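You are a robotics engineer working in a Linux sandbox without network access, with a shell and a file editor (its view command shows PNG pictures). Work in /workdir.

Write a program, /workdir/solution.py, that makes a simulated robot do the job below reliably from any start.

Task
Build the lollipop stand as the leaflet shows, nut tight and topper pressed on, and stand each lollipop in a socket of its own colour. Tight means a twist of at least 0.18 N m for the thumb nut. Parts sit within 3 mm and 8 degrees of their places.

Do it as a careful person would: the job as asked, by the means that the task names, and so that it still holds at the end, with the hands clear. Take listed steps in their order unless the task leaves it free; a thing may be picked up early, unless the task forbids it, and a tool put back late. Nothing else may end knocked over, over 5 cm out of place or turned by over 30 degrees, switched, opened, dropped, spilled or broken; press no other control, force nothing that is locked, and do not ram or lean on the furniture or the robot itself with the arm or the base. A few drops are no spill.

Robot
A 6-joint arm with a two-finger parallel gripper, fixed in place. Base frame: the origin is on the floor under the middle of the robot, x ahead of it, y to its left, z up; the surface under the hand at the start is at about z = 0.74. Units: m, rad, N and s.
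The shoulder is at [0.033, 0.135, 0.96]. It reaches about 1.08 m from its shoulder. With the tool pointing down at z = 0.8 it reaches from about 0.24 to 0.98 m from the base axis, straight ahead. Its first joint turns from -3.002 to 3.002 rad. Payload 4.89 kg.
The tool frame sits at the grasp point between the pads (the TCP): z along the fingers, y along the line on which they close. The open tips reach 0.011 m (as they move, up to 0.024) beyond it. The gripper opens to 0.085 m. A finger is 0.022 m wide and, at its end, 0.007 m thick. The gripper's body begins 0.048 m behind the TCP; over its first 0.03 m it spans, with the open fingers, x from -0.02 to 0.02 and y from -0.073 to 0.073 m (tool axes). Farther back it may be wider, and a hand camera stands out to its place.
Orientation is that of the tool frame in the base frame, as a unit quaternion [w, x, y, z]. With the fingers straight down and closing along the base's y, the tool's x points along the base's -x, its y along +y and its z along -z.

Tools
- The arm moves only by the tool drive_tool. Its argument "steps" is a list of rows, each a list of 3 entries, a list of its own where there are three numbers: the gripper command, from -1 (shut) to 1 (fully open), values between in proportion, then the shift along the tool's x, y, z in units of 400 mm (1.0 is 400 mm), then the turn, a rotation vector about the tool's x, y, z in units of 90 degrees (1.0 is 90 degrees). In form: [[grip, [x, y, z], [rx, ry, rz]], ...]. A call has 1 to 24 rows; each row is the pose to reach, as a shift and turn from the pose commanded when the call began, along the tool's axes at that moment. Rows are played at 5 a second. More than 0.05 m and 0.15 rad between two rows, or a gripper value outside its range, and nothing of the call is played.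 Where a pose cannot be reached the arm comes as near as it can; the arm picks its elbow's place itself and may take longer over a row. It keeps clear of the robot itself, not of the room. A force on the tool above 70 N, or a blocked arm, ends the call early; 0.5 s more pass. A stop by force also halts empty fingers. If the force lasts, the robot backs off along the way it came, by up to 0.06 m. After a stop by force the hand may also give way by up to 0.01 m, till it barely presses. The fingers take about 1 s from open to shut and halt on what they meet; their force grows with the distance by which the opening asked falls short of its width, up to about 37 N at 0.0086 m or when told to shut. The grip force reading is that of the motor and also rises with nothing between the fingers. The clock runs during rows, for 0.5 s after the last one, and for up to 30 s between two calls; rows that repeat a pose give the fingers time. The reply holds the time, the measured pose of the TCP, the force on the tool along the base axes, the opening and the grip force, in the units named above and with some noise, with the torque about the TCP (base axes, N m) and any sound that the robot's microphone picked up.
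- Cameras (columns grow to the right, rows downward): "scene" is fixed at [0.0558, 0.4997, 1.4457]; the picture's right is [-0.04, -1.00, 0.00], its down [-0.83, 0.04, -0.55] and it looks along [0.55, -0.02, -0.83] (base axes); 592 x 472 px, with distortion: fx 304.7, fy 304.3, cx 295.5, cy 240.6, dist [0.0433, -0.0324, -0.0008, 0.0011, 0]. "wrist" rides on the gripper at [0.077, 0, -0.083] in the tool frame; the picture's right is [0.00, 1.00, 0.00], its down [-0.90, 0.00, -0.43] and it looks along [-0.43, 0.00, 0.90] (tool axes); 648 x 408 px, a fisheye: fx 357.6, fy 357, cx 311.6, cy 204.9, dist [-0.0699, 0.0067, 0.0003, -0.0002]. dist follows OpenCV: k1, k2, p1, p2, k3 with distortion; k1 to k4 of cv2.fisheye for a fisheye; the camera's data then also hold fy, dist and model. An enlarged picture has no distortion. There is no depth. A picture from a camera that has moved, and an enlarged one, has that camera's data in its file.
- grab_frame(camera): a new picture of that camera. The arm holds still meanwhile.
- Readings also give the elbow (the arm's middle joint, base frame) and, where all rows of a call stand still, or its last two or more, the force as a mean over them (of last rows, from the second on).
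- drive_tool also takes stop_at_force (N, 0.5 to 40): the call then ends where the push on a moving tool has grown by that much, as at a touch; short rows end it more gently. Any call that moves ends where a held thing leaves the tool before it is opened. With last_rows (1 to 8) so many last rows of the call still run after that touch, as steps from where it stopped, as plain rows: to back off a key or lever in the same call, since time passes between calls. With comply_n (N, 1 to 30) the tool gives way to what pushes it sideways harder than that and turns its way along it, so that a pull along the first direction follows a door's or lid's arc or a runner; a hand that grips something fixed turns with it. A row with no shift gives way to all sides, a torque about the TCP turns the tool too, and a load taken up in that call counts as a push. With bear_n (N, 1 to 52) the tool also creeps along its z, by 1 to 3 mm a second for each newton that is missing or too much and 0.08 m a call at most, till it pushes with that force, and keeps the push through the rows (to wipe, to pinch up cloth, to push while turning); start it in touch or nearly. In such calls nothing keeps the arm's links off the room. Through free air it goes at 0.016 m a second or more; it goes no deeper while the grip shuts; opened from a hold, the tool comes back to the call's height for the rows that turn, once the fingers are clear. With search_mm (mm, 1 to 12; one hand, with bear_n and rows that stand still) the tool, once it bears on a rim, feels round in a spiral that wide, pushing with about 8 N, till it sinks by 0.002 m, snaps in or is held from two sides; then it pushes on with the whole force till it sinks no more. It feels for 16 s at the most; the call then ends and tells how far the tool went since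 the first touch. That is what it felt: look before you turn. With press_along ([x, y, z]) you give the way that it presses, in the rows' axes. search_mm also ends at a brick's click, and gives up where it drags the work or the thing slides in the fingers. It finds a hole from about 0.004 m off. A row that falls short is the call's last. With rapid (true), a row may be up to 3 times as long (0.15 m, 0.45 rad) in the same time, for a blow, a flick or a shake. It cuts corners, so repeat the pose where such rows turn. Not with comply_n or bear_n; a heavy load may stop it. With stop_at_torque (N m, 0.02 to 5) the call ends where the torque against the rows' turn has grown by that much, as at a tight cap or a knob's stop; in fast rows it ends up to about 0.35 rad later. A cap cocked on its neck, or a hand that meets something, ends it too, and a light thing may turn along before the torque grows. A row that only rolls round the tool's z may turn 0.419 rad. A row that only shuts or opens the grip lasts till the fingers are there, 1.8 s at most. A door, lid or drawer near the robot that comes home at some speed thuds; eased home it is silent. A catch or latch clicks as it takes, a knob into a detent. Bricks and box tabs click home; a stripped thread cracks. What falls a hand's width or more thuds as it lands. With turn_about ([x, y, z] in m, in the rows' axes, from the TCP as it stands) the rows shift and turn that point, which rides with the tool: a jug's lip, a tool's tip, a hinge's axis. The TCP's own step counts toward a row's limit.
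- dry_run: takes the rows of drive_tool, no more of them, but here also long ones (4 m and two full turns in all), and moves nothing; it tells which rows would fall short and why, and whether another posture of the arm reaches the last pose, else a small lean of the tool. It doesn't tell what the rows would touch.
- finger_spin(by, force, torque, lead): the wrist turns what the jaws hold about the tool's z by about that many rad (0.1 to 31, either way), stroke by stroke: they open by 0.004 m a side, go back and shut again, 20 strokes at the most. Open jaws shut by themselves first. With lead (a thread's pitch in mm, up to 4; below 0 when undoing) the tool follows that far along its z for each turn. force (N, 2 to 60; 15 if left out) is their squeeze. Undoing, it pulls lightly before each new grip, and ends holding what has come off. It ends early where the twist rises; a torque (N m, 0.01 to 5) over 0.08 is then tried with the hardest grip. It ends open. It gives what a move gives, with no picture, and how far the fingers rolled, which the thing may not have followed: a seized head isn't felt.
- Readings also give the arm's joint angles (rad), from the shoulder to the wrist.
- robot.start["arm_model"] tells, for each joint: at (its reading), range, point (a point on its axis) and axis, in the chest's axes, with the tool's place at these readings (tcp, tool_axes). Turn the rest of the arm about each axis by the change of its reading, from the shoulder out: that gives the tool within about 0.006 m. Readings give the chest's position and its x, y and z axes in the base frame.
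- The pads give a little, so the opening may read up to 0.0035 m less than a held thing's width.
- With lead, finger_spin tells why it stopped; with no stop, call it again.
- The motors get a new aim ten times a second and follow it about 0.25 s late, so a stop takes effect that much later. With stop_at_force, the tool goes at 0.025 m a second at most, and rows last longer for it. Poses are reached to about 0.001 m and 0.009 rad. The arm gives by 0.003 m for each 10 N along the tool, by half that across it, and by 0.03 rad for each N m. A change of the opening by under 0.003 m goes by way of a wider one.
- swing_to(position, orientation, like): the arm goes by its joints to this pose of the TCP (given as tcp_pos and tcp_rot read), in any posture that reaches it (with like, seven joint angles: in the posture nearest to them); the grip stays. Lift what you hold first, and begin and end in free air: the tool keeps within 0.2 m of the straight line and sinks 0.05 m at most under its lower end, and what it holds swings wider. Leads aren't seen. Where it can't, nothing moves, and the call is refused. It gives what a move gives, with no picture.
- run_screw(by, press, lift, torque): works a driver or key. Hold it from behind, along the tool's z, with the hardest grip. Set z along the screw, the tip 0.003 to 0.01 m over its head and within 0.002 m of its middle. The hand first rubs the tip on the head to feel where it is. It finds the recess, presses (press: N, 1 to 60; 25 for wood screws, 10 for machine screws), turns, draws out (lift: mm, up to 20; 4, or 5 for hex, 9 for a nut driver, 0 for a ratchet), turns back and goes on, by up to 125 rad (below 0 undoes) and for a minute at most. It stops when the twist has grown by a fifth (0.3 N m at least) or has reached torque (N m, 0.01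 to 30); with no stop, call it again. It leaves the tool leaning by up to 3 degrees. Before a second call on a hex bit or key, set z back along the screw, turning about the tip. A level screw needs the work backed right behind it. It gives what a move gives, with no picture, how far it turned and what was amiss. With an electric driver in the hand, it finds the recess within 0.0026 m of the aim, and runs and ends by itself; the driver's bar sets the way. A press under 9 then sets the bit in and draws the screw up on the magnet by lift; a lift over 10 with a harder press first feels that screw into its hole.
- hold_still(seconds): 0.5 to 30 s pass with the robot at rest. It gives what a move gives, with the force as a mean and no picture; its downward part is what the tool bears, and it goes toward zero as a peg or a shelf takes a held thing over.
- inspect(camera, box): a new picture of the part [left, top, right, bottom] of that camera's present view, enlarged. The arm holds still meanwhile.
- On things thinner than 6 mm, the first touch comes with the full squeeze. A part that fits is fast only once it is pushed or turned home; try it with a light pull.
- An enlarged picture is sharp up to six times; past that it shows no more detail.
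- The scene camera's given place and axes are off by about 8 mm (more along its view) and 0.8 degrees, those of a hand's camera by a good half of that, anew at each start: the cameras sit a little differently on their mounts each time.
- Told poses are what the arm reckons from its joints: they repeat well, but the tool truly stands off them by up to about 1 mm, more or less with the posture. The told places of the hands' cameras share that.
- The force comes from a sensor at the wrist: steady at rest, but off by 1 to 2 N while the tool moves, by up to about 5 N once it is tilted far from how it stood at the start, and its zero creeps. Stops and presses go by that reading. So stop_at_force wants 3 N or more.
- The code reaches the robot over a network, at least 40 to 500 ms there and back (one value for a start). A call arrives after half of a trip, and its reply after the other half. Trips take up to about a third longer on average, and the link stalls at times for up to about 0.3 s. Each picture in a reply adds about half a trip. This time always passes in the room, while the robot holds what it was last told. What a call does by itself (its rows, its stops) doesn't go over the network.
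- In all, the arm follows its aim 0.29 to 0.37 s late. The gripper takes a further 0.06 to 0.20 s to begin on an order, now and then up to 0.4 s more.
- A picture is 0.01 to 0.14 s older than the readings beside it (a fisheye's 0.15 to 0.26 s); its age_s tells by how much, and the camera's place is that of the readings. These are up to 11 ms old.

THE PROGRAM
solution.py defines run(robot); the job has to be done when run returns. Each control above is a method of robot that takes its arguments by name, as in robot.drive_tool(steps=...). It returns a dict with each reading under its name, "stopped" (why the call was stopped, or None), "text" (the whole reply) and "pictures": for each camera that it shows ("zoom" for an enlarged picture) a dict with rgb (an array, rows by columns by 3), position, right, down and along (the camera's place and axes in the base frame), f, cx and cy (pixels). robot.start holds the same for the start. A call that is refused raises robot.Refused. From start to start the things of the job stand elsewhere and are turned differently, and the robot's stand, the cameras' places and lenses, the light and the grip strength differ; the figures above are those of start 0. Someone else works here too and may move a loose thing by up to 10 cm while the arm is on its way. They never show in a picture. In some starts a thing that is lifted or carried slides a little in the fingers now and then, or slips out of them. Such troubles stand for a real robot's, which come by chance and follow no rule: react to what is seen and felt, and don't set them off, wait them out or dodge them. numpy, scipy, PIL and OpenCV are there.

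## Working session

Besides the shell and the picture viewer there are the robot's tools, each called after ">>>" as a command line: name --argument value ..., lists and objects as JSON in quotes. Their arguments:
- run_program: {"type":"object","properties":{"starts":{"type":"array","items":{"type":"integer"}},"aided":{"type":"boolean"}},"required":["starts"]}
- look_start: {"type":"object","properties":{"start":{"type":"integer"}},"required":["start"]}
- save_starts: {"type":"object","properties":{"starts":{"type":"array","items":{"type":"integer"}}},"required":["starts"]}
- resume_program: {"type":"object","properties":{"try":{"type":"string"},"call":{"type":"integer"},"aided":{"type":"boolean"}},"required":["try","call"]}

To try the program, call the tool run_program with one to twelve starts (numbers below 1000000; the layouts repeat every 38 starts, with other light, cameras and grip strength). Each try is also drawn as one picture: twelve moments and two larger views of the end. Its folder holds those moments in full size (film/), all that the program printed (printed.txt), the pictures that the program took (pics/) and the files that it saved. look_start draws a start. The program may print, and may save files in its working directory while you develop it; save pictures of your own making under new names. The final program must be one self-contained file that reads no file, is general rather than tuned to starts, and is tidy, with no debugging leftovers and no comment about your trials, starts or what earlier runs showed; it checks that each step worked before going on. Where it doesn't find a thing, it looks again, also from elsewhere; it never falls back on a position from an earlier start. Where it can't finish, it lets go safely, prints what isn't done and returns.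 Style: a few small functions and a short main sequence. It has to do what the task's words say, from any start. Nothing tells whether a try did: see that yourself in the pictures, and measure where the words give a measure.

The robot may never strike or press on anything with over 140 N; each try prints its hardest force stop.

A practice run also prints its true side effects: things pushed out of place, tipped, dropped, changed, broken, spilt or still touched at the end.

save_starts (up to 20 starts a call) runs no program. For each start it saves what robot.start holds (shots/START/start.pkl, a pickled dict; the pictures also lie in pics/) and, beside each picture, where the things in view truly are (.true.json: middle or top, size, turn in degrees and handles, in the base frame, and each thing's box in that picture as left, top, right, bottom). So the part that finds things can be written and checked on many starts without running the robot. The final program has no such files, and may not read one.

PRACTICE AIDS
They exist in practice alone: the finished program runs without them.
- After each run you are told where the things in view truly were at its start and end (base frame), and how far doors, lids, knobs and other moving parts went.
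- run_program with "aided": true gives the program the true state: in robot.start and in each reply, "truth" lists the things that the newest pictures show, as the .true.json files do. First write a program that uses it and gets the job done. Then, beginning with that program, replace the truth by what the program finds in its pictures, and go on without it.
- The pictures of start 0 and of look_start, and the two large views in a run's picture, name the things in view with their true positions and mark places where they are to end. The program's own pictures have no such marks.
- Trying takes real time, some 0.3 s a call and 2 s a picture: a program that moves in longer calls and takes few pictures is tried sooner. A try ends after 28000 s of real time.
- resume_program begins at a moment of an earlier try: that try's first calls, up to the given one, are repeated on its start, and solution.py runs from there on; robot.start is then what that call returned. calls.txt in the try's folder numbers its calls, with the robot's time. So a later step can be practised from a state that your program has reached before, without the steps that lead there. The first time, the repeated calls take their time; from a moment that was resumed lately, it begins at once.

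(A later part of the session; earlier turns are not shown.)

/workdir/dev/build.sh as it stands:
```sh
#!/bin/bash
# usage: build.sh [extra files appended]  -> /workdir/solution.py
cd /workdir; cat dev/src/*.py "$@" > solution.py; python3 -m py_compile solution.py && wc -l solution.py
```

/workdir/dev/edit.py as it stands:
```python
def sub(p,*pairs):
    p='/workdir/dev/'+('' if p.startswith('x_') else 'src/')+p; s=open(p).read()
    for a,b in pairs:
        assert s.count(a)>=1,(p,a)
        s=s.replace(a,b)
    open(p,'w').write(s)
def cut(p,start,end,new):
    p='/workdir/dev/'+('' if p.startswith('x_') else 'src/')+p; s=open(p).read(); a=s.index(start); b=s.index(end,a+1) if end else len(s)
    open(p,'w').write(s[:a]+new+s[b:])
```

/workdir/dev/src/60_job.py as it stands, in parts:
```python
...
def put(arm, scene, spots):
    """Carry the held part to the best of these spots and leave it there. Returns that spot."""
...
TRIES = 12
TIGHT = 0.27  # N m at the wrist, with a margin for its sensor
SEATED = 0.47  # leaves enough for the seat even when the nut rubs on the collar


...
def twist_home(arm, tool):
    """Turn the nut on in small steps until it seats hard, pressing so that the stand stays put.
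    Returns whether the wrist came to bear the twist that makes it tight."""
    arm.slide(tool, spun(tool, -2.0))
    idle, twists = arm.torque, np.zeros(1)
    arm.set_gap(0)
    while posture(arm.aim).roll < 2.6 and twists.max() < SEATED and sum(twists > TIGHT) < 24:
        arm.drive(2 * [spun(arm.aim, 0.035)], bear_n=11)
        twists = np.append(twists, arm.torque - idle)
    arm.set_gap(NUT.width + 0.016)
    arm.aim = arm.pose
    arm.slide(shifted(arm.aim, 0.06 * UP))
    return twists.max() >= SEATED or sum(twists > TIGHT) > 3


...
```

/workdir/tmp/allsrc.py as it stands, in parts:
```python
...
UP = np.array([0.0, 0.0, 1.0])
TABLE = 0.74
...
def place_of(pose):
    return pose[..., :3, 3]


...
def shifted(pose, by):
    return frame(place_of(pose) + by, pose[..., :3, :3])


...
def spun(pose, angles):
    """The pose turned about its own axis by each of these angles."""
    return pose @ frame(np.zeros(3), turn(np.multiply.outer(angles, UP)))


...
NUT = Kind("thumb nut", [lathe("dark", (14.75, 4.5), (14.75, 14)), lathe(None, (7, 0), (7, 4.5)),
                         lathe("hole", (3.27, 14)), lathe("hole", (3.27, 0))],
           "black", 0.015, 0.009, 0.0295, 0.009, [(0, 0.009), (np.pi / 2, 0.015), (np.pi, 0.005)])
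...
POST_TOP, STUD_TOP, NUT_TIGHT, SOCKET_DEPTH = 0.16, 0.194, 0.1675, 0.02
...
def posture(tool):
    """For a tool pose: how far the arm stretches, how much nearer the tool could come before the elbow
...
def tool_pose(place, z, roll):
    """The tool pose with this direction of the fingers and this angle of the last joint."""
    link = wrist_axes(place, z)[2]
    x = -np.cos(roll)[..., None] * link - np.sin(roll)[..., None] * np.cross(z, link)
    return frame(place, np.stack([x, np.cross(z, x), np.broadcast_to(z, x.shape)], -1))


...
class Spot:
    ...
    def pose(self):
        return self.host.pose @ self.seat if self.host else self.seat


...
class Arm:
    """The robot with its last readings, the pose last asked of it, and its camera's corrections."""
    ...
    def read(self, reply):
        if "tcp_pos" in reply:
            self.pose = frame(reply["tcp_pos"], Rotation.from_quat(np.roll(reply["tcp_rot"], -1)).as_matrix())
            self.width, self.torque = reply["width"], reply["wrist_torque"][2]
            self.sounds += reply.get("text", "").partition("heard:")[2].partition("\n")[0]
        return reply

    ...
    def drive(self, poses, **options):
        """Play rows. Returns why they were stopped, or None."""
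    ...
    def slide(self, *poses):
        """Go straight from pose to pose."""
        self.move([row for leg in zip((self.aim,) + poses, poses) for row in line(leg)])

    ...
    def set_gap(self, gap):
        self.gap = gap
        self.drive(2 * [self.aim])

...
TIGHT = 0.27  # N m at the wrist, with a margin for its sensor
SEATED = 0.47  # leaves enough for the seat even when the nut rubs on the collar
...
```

```bash
cd /workdir; cp -r dev/src tmp/src_v5; cat > dev/x_probe.py <<'EOF'

def run(robot):
    arm = Arm(robot)
    arm.gap = 0
    log = open("log.txt", "w", buffering=1)
    old = arm.call
    def call(*a, **k):
        r = old(*a, **k)
        print(f"t {r['clock']:.1f} T {r['wrist_torque']} F {r['contact_force']} p {r['tcp_pos']} w {r['width']:.4f} g {r['gripper_force']} roll {posture(arm.pose).roll:.3f}", r["stopped"], arm.sounds, file=log)
        return r
    arm.call = call
    arm.call("hold_still", seconds=0.5)
    for i in range(42):
        if posture(arm.aim).roll > 2.9:
            break
        arm.drive(2 * [spun(arm.aim, 0.035)], bear_n=11)
        if arm.torque > 0.55:
            break
    arm.set_gap(NUT.width + 0.016)
    arm.aim = arm.pose
    arm.slide(shifted(arm.aim, 0.06 * UP))
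EOF
dev/build.sh dev/x_probe.py
```

```text
1860 solution.py
```

>>> resume_program --try "033_start2" --call 220

```text
start 2: the program ran to its end; ended at 568 s after 45 calls; force stops 0; side effects: none; picture: runs/034_start2/film.png
truly, at the start (base frame, m): stand foot middle [0.449, 0.306, 0.837], turned 63.0 degrees; large tier middle [0.249, 0.492, 0.755], turned -72.0 degrees; small tier middle [0.431, 0.654, 0.755], turned 158.0 degrees; short sleeve middle [0.078, 0.553, 0.751], turned 127.0 degrees; long sleeve middle [0.175, 0.756, 0.753], turned 45.0 degrees; collar middle [0.507, 0.574, 0.744], turned 155.0 degrees; lollipop middle [0.633, 0.078, 0.748], turned -72.0 degrees; lollipop middle [0.638, 0.341, 0.752], turned 121.0 degrees; lollipop middle [0.475, 0.146, 0.748], turned -34.0 degrees; lollipop middle [0.595, 0.237, 0.756], turned -56.0 degrees; lollipop middle [0.603, 0.626, 0.748], turned 12.0 degrees; lollipop middle [0.723, 0.203, 0.756], turned -51.0 degrees; lollipop middle [0.739, 0.287, 0.752], turned 134.0 degrees; lollipop middle [0.571, 0.416, 0.748], turned 40.0 degrees; lollipop middle [0.514, 0.488, 0.748], turned 167.0 degrees; lollipop middle [0.823, 0.124, 0.748], turned -162.0 degrees
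truly, at the end (base frame, m): stand foot middle [0.449, 0.308, 0.837], turned 60.0 degrees; large tier middle [0.449, 0.308, 0.795], turned -124.0 degrees; small tier middle [0.449, 0.308, 0.884], turned 54.0 degrees; long sleeve middle [0.448, 0.308, 0.84], turned -40.0 degrees; collar middle [0.449, 0.308, 0.903], turned 115.0 degrees; lollipop middle [0.633, 0.078, 0.748], turned -72.0 degrees; lollipop middle [0.638, 0.341, 0.752], turned 121.0 degrees; lollipop middle [0.475, 0.146, 0.748], turned -34.0 degrees; lollipop middle [0.595, 0.237, 0.756], turned -56.0 degrees; lollipop middle [0.603, 0.626, 0.748], turned 12.0 degrees; lollipop middle [0.723, 0.203, 0.756], turned -51.0 degrees; lollipop middle [0.739, 0.287, 0.752], turned 134.0 degrees; lollipop middle [0.571, 0.416, 0.748], turned 40.0 degrees; lollipop middle [0.514, 0.488, 0.748], turned 167.0 degrees; lollipop middle [0.823, 0.124, 0.748], turned -162.0 degrees; thumb nut middle [0.449, 0.308, 0.914], turned -57.0 degrees
```

```bash
cd /workdir; cat runs/034_start2/log.txt | cut -c1-160
```

```text
t 521.4 T [-0.09, -0.07, 0.29] F [-0.3, -2.9, 11.4] p [0.449, 0.3049, 0.9226] w 0.0289 g 22.2 roll 1.246 None 
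t 522.4 T [-0.07, 0.18, 0.35] F [0.6, -2.9, 11.0] p [0.449, 0.3049, 0.9226] w 0.0289 g 22.0 roll 1.281 None 
t 523.5 T [-0.1, 0.18, 0.33] F [0.6, -2.4, 11.2] p [0.449, 0.3049, 0.9226] w 0.0289 g 22.1 roll 1.317 None 
t 524.5 T [-0.03, 0.23, 0.4] F [0.3, -2.8, 13.2] p [0.4489, 0.3049, 0.9226] w 0.0289 g 21.7 roll 1.354 None 
t 525.5 T [0.01, 0.14, 0.37] F [0.5, -2.9, 10.8] p [0.4489, 0.3048, 0.9226] w 0.0289 g 22.0 roll 1.388 None 
t 526.6 T [0.04, 0.15, 0.32] F [0.5, -2.9, 10.6] p [0.4488, 0.3048, 0.9226] w 0.0289 g 21.6 roll 1.424 None 
t 527.6 T [0.0, 0.24, 0.23] F [0.8, -3.3, 12.8] p [0.4488, 0.3048, 0.9226] w 0.0289 g 22.2 roll 1.459 None 
t 528.7 T [0.03, 0.07, 0.29] F [-0.3, -3.3, 11.0] p [0.4488, 0.3048, 0.9226] w 0.0289 g 22.1 roll 1.494 None 
t 529.7 T [0.0, 0.22, 0.3] F [-0.8, -5.8, 11.8] p [0.4487, 0.3048, 0.9226] w 0.0293 g 21.9 roll 1.533 None 
t 530.7 T [0.05, 0.3, 0.34] F [1.1, -3.2, 11.4] p [0.4487, 0.3048, 0.9226] w 0.0293 g 21.7 roll 1.564 None 
t 531.8 T [0.15, 0.1, 0.36] F [-1.9, -6.5, 10.6] p [0.4486, 0.305, 0.9226] w 0.0293 g 21.6 roll 1.600 None 
t 532.8 T [-0.11, 0.19, 0.38] F [-1.2, -5.1, 11.9] p [0.4485, 0.305, 0.9226] w 0.0293 g 21.7 roll 1.633 None 
t 533.9 T [-0.08, 0.13, 0.46] F [0.4, -2.6, 11.1] p [0.4486, 0.3054, 0.9227] w 0.0293 g 21.8 roll 1.664 None 
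t 534.9 T [0.0, 0.12, 0.4] F [0.2, -3.9, 10.3] p [0.4486, 0.3052, 0.9227] w 0.0293 g 21.7 roll 1.699 None 
t 536.0 T [-0.06, 0.32, 0.38] F [-0.9, -5.7, 13.5] p [0.4486, 0.3051, 0.9226] w 0.0296 g 21.8 roll 1.734 None 
t 537.0 T [-0.05, 0.18, 0.32] F [-1.4, -6.9, 11.8] p [0.4485, 0.3046, 0.9226] w 0.0296 g 21.6 roll 1.779 None 
t 538.0 T [-0.03, 0.08, 0.33] F [-1.6, -5.7, 10.8] p [0.4485, 0.3046, 0.9225] w 0.0296 g 21.7 roll 1.808 None 
t 539.1 T [0.08, 0.1, 0.34] F [-1.7, -5.6, 11.1] p [0.4483, 0.305, 0.9224] w 0.0296 g 22.4 roll 1.847 None 
t 540.1 T [-0.04, 0.12, 0.33] F [-1.3, -4.4, 10.3] p [0.4483, 0.3052, 0.9224] w 0.0296 g 21.9 roll 1.881 None 
t 541.2 T [-0.02, 0.22, 0.31] F [-1.2, -4.7, 11.2] p [0.4482, 0.3055, 0.9225] w 0.0296 g 21.5 roll 1.920 None 
t 542.2 T [-0.02, 0.15, 0.29] F [-2.3, -2.0, 11.8] p [0.4482, 0.3051, 0.9225] w 0.0296 g 21.5 roll 1.952 None 
t 543.3 T [-0.12, 0.07, 0.26] F [-1.9, -3.1, 9.6] p [0.4482, 0.3052, 0.9225] w 0.0296 g 21.9 roll 1.983 None 
t 544.3 T [0.08, 0.21, 0.24] F [-2.4, -4.2, 10.3] p [0.4482, 0.3055, 0.9225] w 0.0293 g 21.7 roll 2.026 None 
t 545.4 T [0.09, 0.0, 0.18] F [-3.7, -2.4, 11.9] p [0.4481, 0.3053, 0.9226] w 0.0293 g 21.5 roll 2.055 None 
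t 546.4 T [0.04, 0.14, 0.15] F [-2.2, -1.3, 11.5] p [0.4479, 0.3059, 0.9227] w 0.0289 g 22.5 roll 2.103 None 
t 547.4 T [0.06, 0.13, 0.25] F [-2.0, -0.8, 11.3] p [0.4479, 0.3061, 0.9227] w 0.0289 g 21.7 roll 2.129 None 
t 548.5 T [-0.07, 0.25, 0.32] F [-1.5, -0.9, 11.3] p [0.4479, 0.3061, 0.9227] w 0.0289 g 22.1 roll 2.162 None 
t 549.5 T [0.03, 0.1, 0.44] F [-2.1, -2.2, 10.8] p [0.4478, 0.306, 0.9227] w 0.0293 g 21.3 roll 2.190 None 
t 550.6 T [-0.02, 0.26, 0.45] F [-1.4, -2.5, 10.7] p [0.4478, 0.3057, 0.9227] w 0.0293 g 22.6 roll 2.225 None 
t 551.6 T [-0.01, 0.28, 0.41] F [-1.5, -2.8, 10.3] p [0.4476, 0.3051, 0.9224] w 0.0293 g 21.8 roll 2.265 None 
t 552.7 T [0.06, 0.08, 0.37] F [-4.2, -4.3, 11.8] p [0.4476, 0.3053, 0.9223] w 0.0296 g 22.3 roll 2.302 None 
t 553.7 T [0.01, 0.16, 0.34] F [-3.0, -3.5, 9.0] p [0.4477, 0.3056, 0.9222] w 0.0296 g 21.4 roll 2.337 None 
t 554.8 T [0.12, 0.09, 0.37] F [-2.9, -2.9, 10.3] p [0.4475, 0.3054, 0.9222] w 0.0296 g 22.3 roll 2.367 None 
t 555.8 T [0.16, 0.06, 0.32] F [-4.5, -5.5, 12.6] p [0.4475, 0.3055, 0.9221] w 0.0296 g 21.7 roll 2.404 None 
t 556.8 T [0.04, 0.14, 0.36] F [-1.8, -1.4, 10.8] p [0.4474, 0.306, 0.9222] w 0.0296 g 22.4 roll 2.438 None 
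t 557.9 T [0.0, 0.11, 0.31] F [-4.3, 0.3, 11.3] p [0.4474, 0.3061, 0.9223] w 0.0296 g 21.3 roll 2.474 None 
t 558.9 T [0.13, 0.13, 0.33] F [-4.4, -0.9, 10.7] p [0.4474, 0.3063, 0.9224] w 0.0296 g 21.8 roll 2.514 None 
t 560.0 T [0.09, 0.15, 0.27] F [-4.2, -0.6, 11.1] p [0.4474, 0.3063, 0.9224] w 0.0296 g 21.8 roll 2.548 None 
t 561.0 T [0.08, 0.07, 0.22] F [-4.7, -0.2, 10.6] p [0.4475, 0.3065, 0.9224] w 0.0293 g 21.5 roll 2.587 None 
t 562.1 T [0.07, 0.15, 0.16] F [-4.2, -0.1, 11.2] p [0.4476, 0.3068, 0.9226] w 0.0293 g 22.1 roll 2.624 None 
t 563.1 T [0.13, 0.09, 0.18] F [-4.4, -0.3, 11.5] p [0.4476, 0.3069, 0.9226] w 0.0289 g 21.8 roll 2.652 None 
t 564.1 T [0.02, 0.05, 0.28] F [-3.5, 2.7, 11.0] p [0.4476, 0.3069, 0.9226] w 0.0289 g 21.9 roll 2.691 None 
t 565.2 T [0.12, 0.07, 0.35] F [-2.8, 1.3, 10.3] p [0.4475, 0.3068, 0.9226] w 0.0289 g 21.6 roll 2.722 None 
t 567.0 T [0.04, -0.03, 0.01] F [-0.1, -0.3, -0.3] p [0.4475, 0.3068, 0.9226] w 0.0460 g 0.2 roll 2.723 None 
t 568.3 T [-0.01, 0.13, 0.0] F [1.0, 0.0, -1.0] p [0.4485, 0.3061, 0.9779] w 0.0460 g 0.0 roll 2.733 None 
```

```bash
cd /workdir; for d in runs/027_* runs/025_* ; do echo -n "$(basename $d): "; grep -E 'twist (True|False)' $d/log.txt | head -1 | sed -e 's/.*twist//' -e 's/0\.//g' -e 's/,//g' | cut -c1-420; grep -A8 -E 'twist (True|False)' $d/log.txt | grep -E 'find_stand' | head -1| sed -e 's/.*find_stand//' -e 's/array//g' -e 's/  */ /g' | cut -c1-120;  echo; done; ls -d runs/028* runs/029* runs/024*; awk 'NR%3==0' runs/029*/log.txt | cut -c1-120 | tail -40
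```

```text
027_start10: 
027_start12:  True [03 -01 02 08 07 08 09 07 07 12 14 1 09 1 1 11 11 11 12 12 14 14 15 14 14 16 14 16 16 16 16 16 19 18 18 19 19 19 18 19 18 21 23 22 22 2 23 22 25 24 23 22 25 25 27 26 27 33 3 01 0]
 [0.66, 0.92, 0.82] [(([ 0.4, 0.3, -0.2]), -4.7), (([-0.6, -0.5, -0.3]), -4.9), (([-0.3, -0.3, -0.5]), -8.2)]

027_start16: 
027_start18:  True [0 -01 01 03 07 05 06 06 07 08 09 09 1 09 08 1 09 1 11 1 14 14 13 13 12 15 15 15 13 16 14 15 15 17 16 14 17 17 15 22 19 19 22 18 19 2 24 24 22 26 28 0 0]
 [0.69, 0.94, 0.81] [(([-0. , 0.1, -0.2]), -4.7), (([ 0.1, 0.1, -0.2]), -4.6), (([-0.5, 0.2, -0.4]), -7.1)]

027_start3:  True [03 04 04 12 12 11 12 11 12 11 1 11 13 15 14 14 2 18 18 17 16 2 16 18 2 2 19 2 2 2 21 18 21 22 19 24 23 22 22 23 22 22 2 24 23 26 27 24 28 29 26 29 26 32 28 29 3 05 03]
 [0.47, 0.71, 0.94, 0.77] [(([-1.9, -0.1, -0.2]), -8.8), (([-2.9, -0.8, -0.6]), -8.5), (([-2.9, -0.5, -0.6]), -10.4)]

027_start33:  True [03 02 02 01 11 09 1 08 1 11 1 11 12 11 12 11 1 11 14 16 14 17 14 17 16 18 15 16 17 18 17 18 19 19 18 2 2 19 19 22 22 21 22 22 21 22 21 17 19 06 16 22 24 24 23 24 25 26 3 28 33 02 0]
 [0.68, 0.94, 0.81] [(([-0.1, -0. , -0.1]), -3.9), (([ 0.1, -0.3, -0. ]), -3.8), (([ 0.6, -0. , -0.3]), -6.2)]

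027_start4:  True [02 -01 0 04 08 06 06 03 07 07 08 08 05 1 12 09 07 1 1 12 12 12 13 13 11 12 14 12 14 14 13 14 18 15 14 09 15 15 15 15 15 19 19 2 17 18 17 21 19 19 21 21 19 23 21 27 24 24 27 24 26 26 35 46 -02 -01]
 [0.42, 0.68, 0.95, 0.81] [(([0.2, 2.8, 0. ]), -14.2), (([ 0. , 3.7, -0.1]), -14.0), (([ 0.4, 3.2, -0.3]), -16.4)]

027_start7:  True [-01 -03 -03 06 07 06 07 01 08 08 07 06 08 06 07 08 09 16 12 14 13 13 16 13 13 17 14 16 16 15 17 17 18 17 15 17 17 17 17 26 22 22 2 25 26 -02 -02]
 [0.69, 0.94, 0.79] [(([ 1.4, 0.1, -0. ]), -4.3), (([ 0.6, 0.2, -0.3]), -4.3), (([ 0.5, -0.6, -0.6]), -7.0)]

025_start10: 
025_start29: 
025_start35: 
025_start7: 
025_start8: 
runs/024_start1
runs/028_start3
runs/029_start3
t 513.9 T 0.10 F [-1.2, -1.6, 12.4] z 0.9365 w 0.0295 roll -1.958 None 
t 517.5 T 0.10 F [-1.3, -1.7, 12.8] z 0.9365 w 0.0295 roll -1.808 None 
t 521.1 T 0.11 F [-1.5, -1.9, 11.6] z 0.9365 w 0.0295 roll -1.656 None 
t 524.7 T 0.10 F [-0.8, -1.6, 12.2] z 0.9365 w 0.0295 roll -1.510 None 
t 528.3 T 0.14 F [-1.0, -1.9, 12.3] z 0.9364 w 0.0295 roll -1.362 None 
t 531.9 T 0.17 F [-0.7, -1.5, 10.2] z 0.9364 w 0.0293 roll -1.215 None 
t 535.5 T 0.16 F [-0.3, -1.5, 10.4] z 0.9363 w 0.0293 roll -1.064 None 
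t 539.1 T 0.18 F [-1.2, -2.2, 12.4] z 0.9363 w 0.0293 roll -0.915 None 
t 542.7 T 0.17 F [-0.5, -1.8, 10.5] z 0.9363 w 0.0293 roll -0.769 None 
t 546.3 T 0.20 F [-0.9, -1.9, 10.0] z 0.9363 w 0.0293 roll -0.613 None 
t 550.0 T 0.21 F [-0.9, -1.9, 10.5] z 0.9363 w 0.0293 roll -0.464 None 
t 553.7 T 0.22 F [-1.5, -0.7, 11.9] z 0.9363 w 0.0293 roll -0.317 None 
t 557.3 T 0.23 F [-1.1, -1.8, 10.4] z 0.9362 w 0.0293 roll -0.166 None 
t 560.9 T 0.24 F [-2.1, -0.8, 11.7] z 0.9362 w 0.0293 roll -0.018 None 
t 564.6 T 0.28 F [-1.0, -1.3, 10.1] z 0.9361 w 0.0293 roll 0.135 None 
t 568.2 T 0.25 F [-1.5, -2.9, 10.6] z 0.9361 w 0.0293 roll 0.280 None 
t 571.8 T 0.31 F [-1.2, -2.4, 12.4] z 0.9361 w 0.0293 roll 0.403 None 
t 575.4 T 0.29 F [-0.8, -1.4, 9.7] z 0.9361 w 0.0293 roll 0.462 None 
t 579.0 T 0.28 F [-1.8, -2.6, 12.5] z 0.9360 w 0.0293 roll 0.520 None 
t 582.6 T 0.28 F [-1.1, -2.2, 9.9] z 0.9360 w 0.0293 roll 0.585 None 
t 586.2 T 0.56 F [-2.0, -2.1, 12.0] z 0.9357 w 0.0295 roll 0.631 None 
```

```bash
cd /workdir; ls runs/024_start1 runs/028_start3; tail -25 runs/024_start1/solution.py; (cat runs/024_start1/log.txt runs/024_start1/printed.txt 2>/dev/null) | cut -c1-130 | awk 'NR%2==0' | head -60; tail -22 runs/028_start3/solution.py;  cat runs/028_start3/log.txt | cut -c1-110 | awk 'NR%3==0' | head -50
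```

```text
runs/024_start1:
calls.txt
film
film.png
log.txt
pics
printed.txt
solution.py

runs/028_start3:
calls.txt
film
film.png
log.txt
printed.txt
solution.py
            y = {x["name"]: x["yaw"] for x in things}
            t = [y.get(n) for n in ("stand foot", "large tier", "collar", "thumb nut")]
        print(tag, "T", r["wrist_torque"], "F", r["contact_force"], "j", r["joint angles"][-1], r["width"], t, r["text"].partition("heard")[2][:30], file=log)
        return r["wrist_torque"][2]
    arm.gap = 0.045
    say("start")
    arm.slide(shifted(spun(arm.aim, np.float64(-1.57)), 0.002 * UP))
    arm.set_gap(0)
    arm.drive(2 * [shifted(arm.aim, -0.002 * UP)])
    say("shut")
    for k in range(45):
        arm.drive(2 * [spun(arm.aim, np.float64(0.09))])
        if say(f"turn {k}", k % 2) > 0.33:
            break
    say("top")
    for k in range(8):
        arm.drive(2 * [spun(arm.aim, np.float64(-0.015 if k < 5 else -0.1))])
        say(f"back {k}", k % 2)
    for k in range(16):
        arm.drive(2 * [spun(arm.aim, np.float64(0.04))])
        if say(f"again {k}", k % 2) > 0.33:
            break
    arm.set_gap(0.045)
    say("open")
    arm.slide(shifted(arm.aim, 0.06 * UP))
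shut T [0.19, -0.11, 0.07] F [-1.3, -1.0, 5.1] j -2.258 0.0291 [125.0, -54.0, -10.0, None] 
turn 1 T [-0.07, 0.02, 0.0] F [-1.2, 0.0, 4.4] j -2.079 0.0291 [125.0, -54.0, -11.0, None] 
turn 3 T [-0.02, -0.04, 0.06] F [-1.2, -0.3, 3.5] j -1.901 0.0291 [125.0, -55.0, -13.0, None] 
turn 5 T [0.06, 0.04, 0.05] F [-1.6, -1.1, 3.5] j -1.721 0.0291 [125.0, -56.0, -14.0, None] 
turn 7 T [0.01, 0.12, 0.06] F [-1.3, -0.6, 4.6] j -1.538 0.0291 [125.0, -57.0, -16.0, None] 
turn 9 T [-0.04, -0.1, 0.06] F [-0.5, 0.4, 3.0] j -1.363 0.0291 [125.0, -57.0, -17.0, None] 
turn 11 T [-0.02, -0.1, 0.1] F [-0.5, 0.3, 2.9] j -1.182 0.0291 [125.0, -58.0, -18.0, None] 
turn 13 T [-0.07, -0.1, 0.12] F [-0.6, 0.6, 3.4] j -1.002 0.0291 [125.0, -58.0, -18.0, None] 
turn 15 T [-0.01, 0.04, 0.11] F [0.5, 0.3, 3.3] j -0.819 0.0291 [125.0, -58.0, -19.0, None] 
turn 17 T [-0.04, -0.04, 0.12] F [0.1, 0.5, 3.0] j -0.642 0.0291 [125.0, -58.0, -20.0, None] 
turn 19 T [-0.02, -0.03, 0.13] F [0.2, 0.2, 3.2] j -0.459 0.0291 [125.0, -58.0, -21.0, None] 
turn 21 T [-0.08, -0.06, 0.15] F [-0.2, 0.9, 2.3] j -0.276 0.0291 [125.0, -58.0, -22.0, None] 
turn 23 T [-0.05, -0.03, 0.13] F [-0.3, -0.2, 3.6] j -0.096 0.0291 [125.0, -58.0, -23.0, None] 
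turn 25 T [0.02, 0.05, 0.15] F [0.9, -0.5, 1.9] j 0.082 0.0291 [125.0, -58.0, -24.0, None] 
top T [0.24, -0.06, 0.36] F [-0.7, -0.7, 3.1] j 0.159 0.0291 [124.0, -59.0, -25.0, None] 
back 1 T [0.19, 0.01, 0.01] F [-0.2, -0.5, 2.4] j 0.141 0.0291 [124.0, -59.0, -24.0, None] 
back 3 T [0.0, 0.02, 0.02] F [-0.8, 0.2, 3.2] j 0.117 0.0291 [124.0, -58.0, -23.0, None] 
back 5 T [-0.04, -0.02, 0.04] F [0.0, 0.7, 3.2] j 0.002 0.0291 [124.0, -57.0, -22.0, None] 
back 7 T [0.08, 0.08, -0.01] F [0.2, 0.7, 2.9] j -0.197 0.0291 [124.0, -56.0, -19.0, None] 
again 1 T [-0.02, -0.05, 0.1] F [-0.1, 0.4, 2.5] j -0.12 0.0291 [124.0, -57.0, -21.0, None] 
again 3 T [-0.03, 0.06, 0.09] F [0.5, 0.4, 2.7] j -0.045 0.0291 [124.0, -58.0, -23.0, None] 
again 5 T [-0.03, -0.09, 0.12] F [-0.5, 0.2, 2.5] j 0.038 0.0291 [124.0, -59.0, -25.0, None] 
again 7 T [-0.01, -0.05, 0.15] F [-0.3, 0.0, 2.8] j 0.112 0.0291 [124.0, -59.0, -26.0, None] 
open T [-0.02, -0.08, 0.02] F [-0.3, 0.4, -0.1] j 0.162 0.0452 [123.0, -60.0, -27.0, None] 
    arm.call = call
    def note(tag):
        r = last["r"]
        print(tag, f"T {r['wrist_torque'][2]:.2f} F {r['contact_force']} z {r['tcp_pos'][2]:.4f} w {r['width']:.4f} roll {posture(arm.pose).roll:.3f}", arm.sounds, file=log)
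    arm.slide(tool, spun(tool, -2.0)); note("idle")
    idle = arm.torque
    arm.set_gap(0); note("shut")
    arm.drive(2 * [shifted(arm.aim, -0.005 * UP)]); note("pressed")
    for n in range(85):
        arm.drive(2 * [spun(arm.aim, 0.05)]); note(n)
        if arm.torque - idle > 0.47:
            break
    arm.set_gap(NUT.width + 0.016); note("open")
    arm.aim = arm.pose
    arm.slide(shifted(arm.aim, 0.0 * UP))
    arm.set_gap(0); note("shut")
    arm.drive(2 * [shifted(arm.aim, -0.005 * UP)]); note("pressed")
    for n in range(14):
        arm.drive(2 * [spun(arm.aim, -0.03)]); note(-n)
    arm.set_gap(NUT.width + 0.016); note("open")
    arm.aim = arm.pose
    arm.slide(shifted(arm.aim, 0.06 * UP))
pressed T 0.07 F [-0.7, -1.2, 10.6] z 0.9366 w 0.0295 roll -2.009 
2 T 0.11 F [-1.0, -1.2, 10.7] z 0.9366 w 0.0295 roll -1.854 
5 T 0.12 F [-0.9, -1.3, 9.4] z 0.9366 w 0.0295 roll -1.708 
8 T 0.09 F [-0.9, -1.3, 10.1] z 0.9366 w 0.0295 roll -1.557 
11 T 0.13 F [-0.4, -1.4, 10.3] z 0.9366 w 0.0295 roll -1.407 
14 T 0.19 F [-0.7, -1.6, 10.2] z 0.9365 w 0.0295 roll -1.258 
17 T 0.16 F [-0.5, -1.1, 10.7] z 0.9364 w 0.0295 roll -1.111 
20 T 0.17 F [-0.3, -2.1, 10.4] z 0.9364 w 0.0293 roll -0.966 
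23 T 0.17 F [-0.9, -1.8, 10.5] z 0.9363 w 0.0293 roll -0.813 
26 T 0.20 F [-1.1, -2.2, 10.2] z 0.9363 w 0.0293 roll -0.665 
29 T 0.21 F [-0.9, -1.4, 10.1] z 0.9363 w 0.0293 roll -0.515 
32 T 0.23 F [-0.3, -1.3, 10.1] z 0.9363 w 0.0293 roll -0.367 
35 T 0.25 F [-1.4, -1.5, 10.2] z 0.9363 w 0.0293 roll -0.215 
38 T 0.20 F [-1.6, -1.4, 10.0] z 0.9363 w 0.0293 roll -0.069 
41 T 0.24 F [-0.7, -2.3, 9.8] z 0.9363 w 0.0293 roll 0.085 
44 T 0.22 F [-1.5, -2.7, 10.3] z 0.9362 w 0.0293 roll 0.232 
47 T 0.31 F [-1.4, -2.3, 10.3] z 0.9362 w 0.0293 roll 0.386 
50 T 0.38 F [-1.5, -1.8, 10.4] z 0.9362 w 0.0293 roll 0.530 
open T 0.04 F [0.2, -0.4, 0.4] z 0.9361 w 0.0456 roll 0.624 
0 T 0.14 F [-2.5, -2.9, 18.1] z 0.9355 w 0.0293 roll 0.610 
-3 T -0.03 F [-2.1, -1.1, 17.3] z 0.9347 w 0.0288 roll 0.525 
-6 T -0.03 F [-2.7, -1.4, 15.7] z 0.9344 w 0.0293 roll 0.439 
-9 T -0.04 F [-2.7, -2.4, 16.2] z 0.9342 w 0.0293 roll 0.350 
-12 T -0.06 F [-2.5, -2.4, 16.4] z 0.9340 w 0.0293 roll 0.257 
```

```bash
cd /workdir; cat > dev/x_probe.py <<'EOF'

def twist_home(arm, tool):
    arm.slide(tool, spun(tool, -2.0))
    idle, twists = arm.torque, np.zeros(1)
    arm.set_gap(0)
    while posture(arm.aim).roll < 2.6 and twists.max() < SEATED and (hard := sum(twists > TIGHT)) < 14:
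        arm.drive(2 * [spun(arm.aim, 0.035)], bear_n=int(min(3 + 2 * hard, 11)))
        twists = np.append(twists, arm.torque - idle)
    arm.set_gap(NUT.width + 0.016)
    arm.aim = arm.pose
    arm.slide(shifted(arm.aim, 0.06 * UP))
    return twists.max() >= SEATED or sum(twists > TIGHT) > 3


def run(robot):
    arm = Arm(robot)
    arm.gap = NUT.width + 0.016
    tool = tool_pose(place_of(arm.pose) * [1, 1, 0] + (TABLE + NUT_TIGHT + 0.029) * UP, -UP, np.float64(0))
    log = open("log.txt", "w", buffering=1)
    old = arm.call
    def call(*a, **k):
        r = old(*a, **k)
        print(f"T {r['wrist_torque'][2]:.2f} F {r['contact_force'][2]} z {r['tcp_pos'][2]:.4f} w {r['width']:.4f} g {r['gripper_force']} roll {posture(arm.pose).roll:.2f}", r["stopped"] or "", arm.sounds, file=log)
        return r
    arm.call = call
    print(twist_home(arm, tool))
EOF
dev/build.sh dev/x_probe.py; grep -n finger_spin runs/033_start{28,37,34}/calls.txt
```

```text
1865 solution.py
runs/033_start28/calls.txt:121:121 327.5 s finger_spin
runs/033_start28/calls.txt:122:122 390.8 s finger_spin
runs/033_start28/calls.txt:123:123 426.6 s finger_spin
runs/033_start37/calls.txt:121:121 330.3 s finger_spin
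runs/033_start37/calls.txt:122:122 396.0 s finger_spin
runs/033_start37/calls.txt:123:123 433.4 s finger_spin
runs/033_start34/calls.txt:126:126 319.9 s finger_spin
runs/033_start34/calls.txt:127:127 381.8 s finger_spin
runs/033_start34/calls.txt:128:128 417.3 s finger_spin
```

>>> resume_program --try "033_start2" --call 124

```text
start 2: the program ran to its end; ended at 564 s after 137 calls; force stops 0; side effects: none; picture: runs/035_start2/film.png
truly, at the start (base frame, m): stand foot middle [0.449, 0.306, 0.837], turned 63.0 degrees; large tier middle [0.249, 0.492, 0.755], turned -72.0 degrees; small tier middle [0.431, 0.654, 0.755], turned 158.0 degrees; short sleeve middle [0.078, 0.553, 0.751], turned 127.0 degrees; long sleeve middle [0.175, 0.756, 0.753], turned 45.0 degrees; collar middle [0.507, 0.574, 0.744], turned 155.0 degrees; lollipop middle [0.633, 0.078, 0.748], turned -72.0 degrees; lollipop middle [0.638, 0.341, 0.752], turned 121.0 degrees; lollipop middle [0.475, 0.146, 0.748], turned -34.0 degrees; lollipop middle [0.595, 0.237, 0.756], turned -56.0 degrees; lollipop middle [0.603, 0.626, 0.748], turned 12.0 degrees; lollipop middle [0.723, 0.203, 0.756], turned -51.0 degrees; lollipop middle [0.739, 0.287, 0.752], turned 134.0 degrees; lollipop middle [0.571, 0.416, 0.748], turned 40.0 degrees; lollipop middle [0.514, 0.488, 0.748], turned 167.0 degrees; lollipop middle [0.823, 0.124, 0.748], turned -162.0 degrees
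truly, at the end (base frame, m): stand foot middle [0.449, 0.305, 0.837], turned 62.0 degrees; large tier middle [0.449, 0.306, 0.795], turned -122.0 degrees; small tier middle [0.449, 0.305, 0.884], turned 57.0 degrees; long sleeve middle [0.448, 0.305, 0.84], turned -37.0 degrees; collar middle [0.448, 0.306, 0.903], turned 112.0 degrees; lollipop middle [0.633, 0.078, 0.748], turned -72.0 degrees; lollipop middle [0.638, 0.341, 0.752], turned 121.0 degrees; lollipop middle [0.475, 0.146, 0.748], turned -34.0 degrees; lollipop middle [0.595, 0.237, 0.756], turned -56.0 degrees; lollipop middle [0.603, 0.626, 0.748], turned 12.0 degrees; lollipop middle [0.723, 0.203, 0.756], turned -51.0 degrees; lollipop middle [0.739, 0.287, 0.752], turned 134.0 degrees; lollipop middle [0.571, 0.416, 0.748], turned 40.0 degrees; lollipop middle [0.514, 0.488, 0.748], turned 167.0 degrees; lollipop middle [0.823, 0.124, 0.748], turned -162.0 degrees; thumb nut middle [0.449, 0.305, 0.914], turned -54.0 degrees
True
```

```bash
cd /workdir; awk '{printf "%s ", $2} END {print ""}' runs/035_start2/log.txt | sed 's/0\././g'; awk 'NR%8==0' runs/035_start2/log.txt; tail -32 runs/035_start2/log.txt
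```

```text
.00 .00 .00 .00 .05 .06 .07 .06 .06 .06 .06 .07 .06 .08 .06 .09 .09 .12 .12 .11 .11 .11 .11 .11 .13 .10 .12 .17 .13 .16 .13 .12 .13 .14 .12 .13 .13 .13 .13 .14 .13 .17 .14 .14 .16 .13 .14 .16 .17 .14 .15 .15 .11 .12 .10 .09 .04 .09 .13 .17 .16 .16 .18 .17 .16 .18 .21 .19 .21 .19 .19 .21 .20 .22 .19 .18 .22 .25 .23 .20 .22 .23 .22 .24 .22 .25 .26 .23 .19 .20 .22 .17 .17 .17 .11 .12 .07 .03 .13 .14 .19 .23 .27 .25 .27 .30 .37 .29 .13 .18 .16 .15 .12 .11 .12 .08 .05 .04 .08 .16 .22 .29 .22 .19 .17 .13 .10 .10 .22 .25 .28 .20 .18 .20 .22 .02 -.01 
T 0.06 F 2.3 z 0.9363 w 0.0300 g 21.5 roll -1.83  
T 0.09 F 2.0 z 0.9363 w 0.0300 g 21.7 roll -1.55  
T 0.11 F 2.4 z 0.9362 w 0.0300 g 22.0 roll -1.27  
T 0.12 F 2.7 z 0.9362 w 0.0300 g 22.6 roll -0.99  
T 0.14 F 2.6 z 0.9363 w 0.0300 g 22.5 roll -0.71  
T 0.16 F 3.1 z 0.9362 w 0.0300 g 21.6 roll -0.43  
T 0.09 F 3.0 z 0.9355 w 0.0296 g 22.4 roll -0.15  
T 0.17 F 2.8 z 0.9350 w 0.0293 g 21.9 roll 0.13  
T 0.21 F 2.8 z 0.9349 w 0.0293 g 21.7 roll 0.42  
T 0.20 F 5.1 z 0.9347 w 0.0293 g 22.1 roll 0.70  
T 0.23 F 2.1 z 0.9342 w 0.0296 g 21.3 roll 0.98  
T 0.12 F 1.8 z 0.9333 w 0.0296 g 21.5 roll 1.26  
T 0.25 F 1.8 z 0.9327 w 0.0293 g 21.6 roll 1.54  
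T 0.15 F 9.6 z 0.9303 w 0.0300 g 22.0 roll 1.82  
T 0.16 F 9.4 z 0.9271 w 0.0289 g 22.1 roll 2.10  
T 0.10 F 11.1 z 0.9230 w 0.0296 g 22.0 roll 2.38  
T 0.02 F -0.9 z 0.9225 w 0.0460 g 0.0 roll 2.62  
T 0.30 F 2.6 z 0.9327 w 0.0293 g 22.4 roll 1.60  
T 0.37 F 4.4 z 0.9326 w 0.0293 g 21.6 roll 1.64  
T 0.29 F 7.0 z 0.9325 w 0.0296 g 21.2 roll 1.68  
T 0.13 F 8.5 z 0.9319 w 0.0296 g 22.1 roll 1.72  
T 0.18 F 6.9 z 0.9312 w 0.0296 g 21.6 roll 1.75  
T 0.16 F 9.0 z 0.9307 w 0.0296 g 21.8 roll 1.78  
T 0.15 F 9.6 z 0.9303 w 0.0300 g 22.0 roll 1.82  
T 0.12 F 9.3 z 0.9300 w 0.0300 g 21.7 roll 1.86  
T 0.11 F 9.4 z 0.9296 w 0.0300 g 21.9 roll 1.89  
T 0.12 F 7.7 z 0.9293 w 0.0296 g 21.3 roll 1.93  
T 0.08 F 6.6 z 0.9285 w 0.0296 g 22.0 roll 1.96  
T 0.05 F 9.3 z 0.9280 w 0.0296 g 21.9 roll 2.00  
T 0.04 F 7.2 z 0.9276 w 0.0293 g 21.9 roll 2.03  
T 0.08 F 6.4 z 0.9272 w 0.0293 g 21.9 roll 2.07  
T 0.16 F 9.4 z 0.9271 w 0.0289 g 22.1 roll 2.10  
T 0.22 F 9.2 z 0.9269 w 0.0289 g 21.6 roll 2.13  
T 0.29 F 6.9 z 0.9266 w 0.0293 g 22.1 roll 2.17  
T 0.22 F 9.8 z 0.9260 w 0.0293 g 21.8 roll 2.20  
T 0.19 F 9.8 z 0.9254 w 0.0296 g 21.9 roll 2.24  
T 0.17 F 10.0 z 0.9248 w 0.0296 g 21.7 roll 2.28  
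T 0.13 F 10.9 z 0.9240 w 0.0296 g 22.2 roll 2.32  
T 0.10 F 11.0 z 0.9234 w 0.0296 g 21.7 roll 2.35  
T 0.10 F 11.1 z 0.9230 w 0.0296 g 22.0 roll 2.38  
T 0.22 F 9.6 z 0.9225 w 0.0296 g 21.9 roll 2.41  
T 0.25 F 12.9 z 0.9225 w 0.0296 g 21.9 roll 2.45  
T 0.28 F 10.1 z 0.9225 w 0.0296 g 21.7 roll 2.48  
T 0.20 F 10.5 z 0.9224 w 0.0296 g 21.8 roll 2.51  
T 0.18 F 9.0 z 0.9225 w 0.0293 g 21.9 roll 2.56  
T 0.20 F 9.6 z 0.9225 w 0.0293 g 21.6 roll 2.59  
T 0.22 F 9.2 z 0.9225 w 0.0289 g 22.1 roll 2.62  
T 0.02 F -0.9 z 0.9225 w 0.0460 g 0.0 roll 2.62  
T -0.01 F -1.0 z 0.9782 w 0.0460 g 0.1 roll 2.63  
```

```bash
cd /workdir/dev; python3 - <<'EOF'
from edit import *
sub('60_job.py',
('''TIGHT = 0.27  # N m at the wrist, with a margin for its sensor
SEATED = 0.47  # leaves enough for the seat even when the nut rubs on the collar
''','''TIGHT = 0.23  # N m at the wrist, with a margin for its sensor
FIRM, SEATED = 0.32, 0.47  # twists that the nut bears only once it is home: for a while, or at all
'''),
('''    """Turn the nut on in small steps until it seats hard, pressing so that the stand stays put.
    Returns whether the wrist came to bear the twist that makes it tight."""
''','''    """Turn the nut on in small steps until it seats hard or the pads slide down it, pressing as the twist
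    grows so that the stand stays put. Returns whether the nut came to bear the twist that makes it tight."""
'''),
('''    while posture(arm.aim).roll < 2.6 and twists.max() < SEATED and sum(twists > TIGHT) < 24:
        arm.drive(2 * [spun(arm.aim, 0.035)], bear_n=11)
        twists = np.append(twists, arm.torque - idle)
''','''    while twists.max() < SEATED and sum(twists > FIRM) < 12 and posture(arm.aim).roll < 2.6 \\
            and arm.pose[2, 3] > tool[2, 3] - 0.01:
        arm.drive(2 * [spun(arm.aim, 0.035)], bear_n=float(np.interp(twists[-1], [0.2, FIRM], [3, 11])))
        twists = np.append(twists, arm.torque - idle)
'''),
('''    return twists.max() >= SEATED or sum(twists > TIGHT) > 3''','''    return sum(twists > TIGHT) > 3 or twists.max() >= SEATED'''))
EOF
python3 - <<'EOF'
s=open('/workdir/dev/x_probe.py').read()
open('/workdir/dev/x_probe.py','w').write('\n'+s[s.index('def run'):])
EOF
./build.sh dev/x_probe.py
```

```text
1853 solution.py
```

>>> resume_program --try "033_start2" --call 124

```text
start 2: the program ran to its end; ended at 563 s after 137 calls; force stops 0; side effects: none; picture: runs/036_start2/film.png
truly, at the start (base frame, m): stand foot middle [0.449, 0.306, 0.837], turned 63.0 degrees; large tier middle [0.249, 0.492, 0.755], turned -72.0 degrees; small tier middle [0.431, 0.654, 0.755], turned 158.0 degrees; short sleeve middle [0.078, 0.553, 0.751], turned 127.0 degrees; long sleeve middle [0.175, 0.756, 0.753], turned 45.0 degrees; collar middle [0.507, 0.574, 0.744], turned 155.0 degrees; lollipop middle [0.633, 0.078, 0.748], turned -72.0 degrees; lollipop middle [0.638, 0.341, 0.752], turned 121.0 degrees; lollipop middle [0.475, 0.146, 0.748], turned -34.0 degrees; lollipop middle [0.595, 0.237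, 0.756], turned -56.0 degrees; lollipop middle [0.603, 0.626, 0.748], turned 12.0 degrees; lollipop middle [0.723, 0.203, 0.756], turned -51.0 degrees; lollipop middle [0.739, 0.287, 0.752], turned 134.0 degrees; lollipop middle [0.571, 0.416, 0.748], turned 40.0 degrees; lollipop middle [0.514, 0.488, 0.748], turned 167.0 degrees; lollipop middle [0.823, 0.124, 0.748], turned -162.0 degrees
truly, at the end (base frame, m): stand foot middle [0.449, 0.305, 0.837], turned 62.0 degrees; large tier middle [0.449, 0.306, 0.795], turned -121.0 degrees; small tier middle [0.449, 0.305, 0.884], turned 57.0 degrees; long sleeve middle [0.448, 0.305, 0.84], turned -37.0 degrees; collar middle [0.448, 0.306, 0.903], turned 112.0 degrees; lollipop middle [0.633, 0.078, 0.748], turned -72.0 degrees; lollipop middle [0.638, 0.341, 0.752], turned 121.0 degrees; lollipop middle [0.475, 0.146, 0.748], turned -34.0 degrees; lollipop middle [0.595, 0.237, 0.756], turned -56.0 degrees; lollipop middle [0.603, 0.626, 0.748], turned 12.0 degrees; lollipop middle [0.723, 0.203, 0.756], turned -51.0 degrees; lollipop middle [0.739, 0.287, 0.752], turned 134.0 degrees; lollipop middle [0.571, 0.416, 0.748], turned 40.0 degrees; lollipop middle [0.514, 0.488, 0.748], turned 167.0 degrees; lollipop middle [0.823, 0.124, 0.748], turned -162.0 degrees; thumb nut middle [0.449, 0.305, 0.914], turned -54.0 degrees
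True
```

```bash
cd /workdir; awk '{printf "%s ", $2} END {print ""}' runs/036_start2/log.txt | sed 's/0\././g'; awk 'NR%10==0' runs/036_start2/log.txt
```

```text
.00 .00 .00 .00 .05 .06 .06 .07 .05 .06 .06 .07 .06 .07 .09 .10 .09 .09 .14 .12 .11 .10 .11 .11 .12 .10 .11 .11 .13 .11 .13 .11 .13 .14 .13 .12 .13 .14 .15 .16 .14 .15 .17 .14 .16 .16 .15 .22 .14 .11 .12 .13 .08 .00 .02 .11 .12 .17 .14 .19 .16 .19 .19 .15 .17 .19 .21 .20 .19 .24 .20 .20 .20 .19 .19 .21 .27 .25 .23 .20 .21 .24 .25 .23 .23 .25 .24 .25 .20 .19 .22 .19 .18 .16 .14 .12 .09 .08 .02 .19 .18 .20 .28 .23 .25 .28 .35 .18 .29 .24 .21 .21 .18 .19 .15 .13 .09 .08 .12 .18 .26 .34 .22 .27 .23 .21 .18 .19 .17 .16 .10 .09 .06 .10 .20 .01 -.01 
T 0.06 F 1.8 z 0.9364 w 0.0300 g 21.6 roll -1.76  
T 0.12 F 2.1 z 0.9367 w 0.0300 g 21.5 roll -1.41  
T 0.11 F 2.4 z 0.9366 w 0.0300 g 22.4 roll -1.06  
T 0.16 F 1.4 z 0.9365 w 0.0300 g 22.0 roll -0.71  
T 0.11 F 4.5 z 0.9356 w 0.0300 g 22.2 roll -0.36  
T 0.19 F 3.2 z 0.9351 w 0.0289 g 21.7 roll -0.01  
T 0.24 F 2.5 z 0.9349 w 0.0293 g 21.4 roll 0.35  
T 0.20 F 4.6 z 0.9349 w 0.0293 g 21.8 roll 0.70  
T 0.19 F 1.7 z 0.9339 w 0.0296 g 21.6 roll 1.05  
T 0.19 F 2.8 z 0.9325 w 0.0293 g 21.7 roll 1.40  
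T 0.24 F 7.1 z 0.9307 w 0.0296 g 22.2 roll 1.75  
T 0.18 F 3.0 z 0.9294 w 0.0289 g 21.6 roll 2.10  
T 0.16 F 3.1 z 0.9278 w 0.0296 g 21.6 roll 2.45  
```

```bash
cd /workdir; dev/build.sh; awk 'length>120 {print FILENAME": "FNR": "$0}' dev/src/*.py; python3 -m pyflakes solution.py 2>&1 | head; python3 - <<'EOF'
import re,ast,collections
s=open('/workdir/solution.py').read()
t=ast.parse(s)
names=set()
for n in ast.walk(t):
    if isinstance(n,(ast.FunctionDef,ast.ClassDef)): names.add(n.name)
for n in t.body:
    if isinstance(n,ast.Assign):
        for x in ast.walk(n.targets[0]):
            if isinstance(x,ast.Name): names.add(x.id)
    if isinstance(n,(ast.Import,ast.ImportFrom)):
        for a in n.names: names.add(a.asname or a.name)
c=collections.Counter(re.findall(r'\w+',s))
print([n for n in names if c[n]<2])
print(sorted([(n.end_lineno-n.lineno+1,n.name) for n in ast.walk(t) if isinstance(n,ast.FunctionDef)])[-8:])
print(len([n for n in ast.walk(t) if isinstance(n,ast.FunctionDef)]))
print([i for i,m in enumerate(re.finditer(r'\n\n\n\n',s))])
EOF
grep -n -i -E '#.*(start|run|trial|try)' solution.py
```

```text
1840 solution.py
dev/src/20_vision.py: 192:             state -= np.linalg.solve(slope.T @ (slope * weight[:, None]) + np.eye(6), slope.T @ (weight * error) + state)
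dev/src/60_job.py: 290:     now, later = (pick_options(thing, solids_of(fixtures + more)).cost.min() for more in ([], scene.stand_before(thing.kind)))
dev/src/60_job.py: 350:             elif move := first_move(arm, scene, awkward + [thing for thing in scene.loose if is_trapped(scene, thing)], []):
dev/src/60_job.py: 450:     print(f"Not done: {trouble}. Still to place:", ", ".join(kind.name for kind in LOOSE if placed.count(kind) < kind.count))
python3.13: No module named pyflakes
['swing']
[(20, 'refit'), (21, '__init__'), (21, 'judge'), (22, 'find_edges'), (22, 'fit'), (22, 'survey'), (25, 'fit_held'), (29, 'outline')]
181
[0, 1]
38:# ---------------------------------------------------------------- geometry
```

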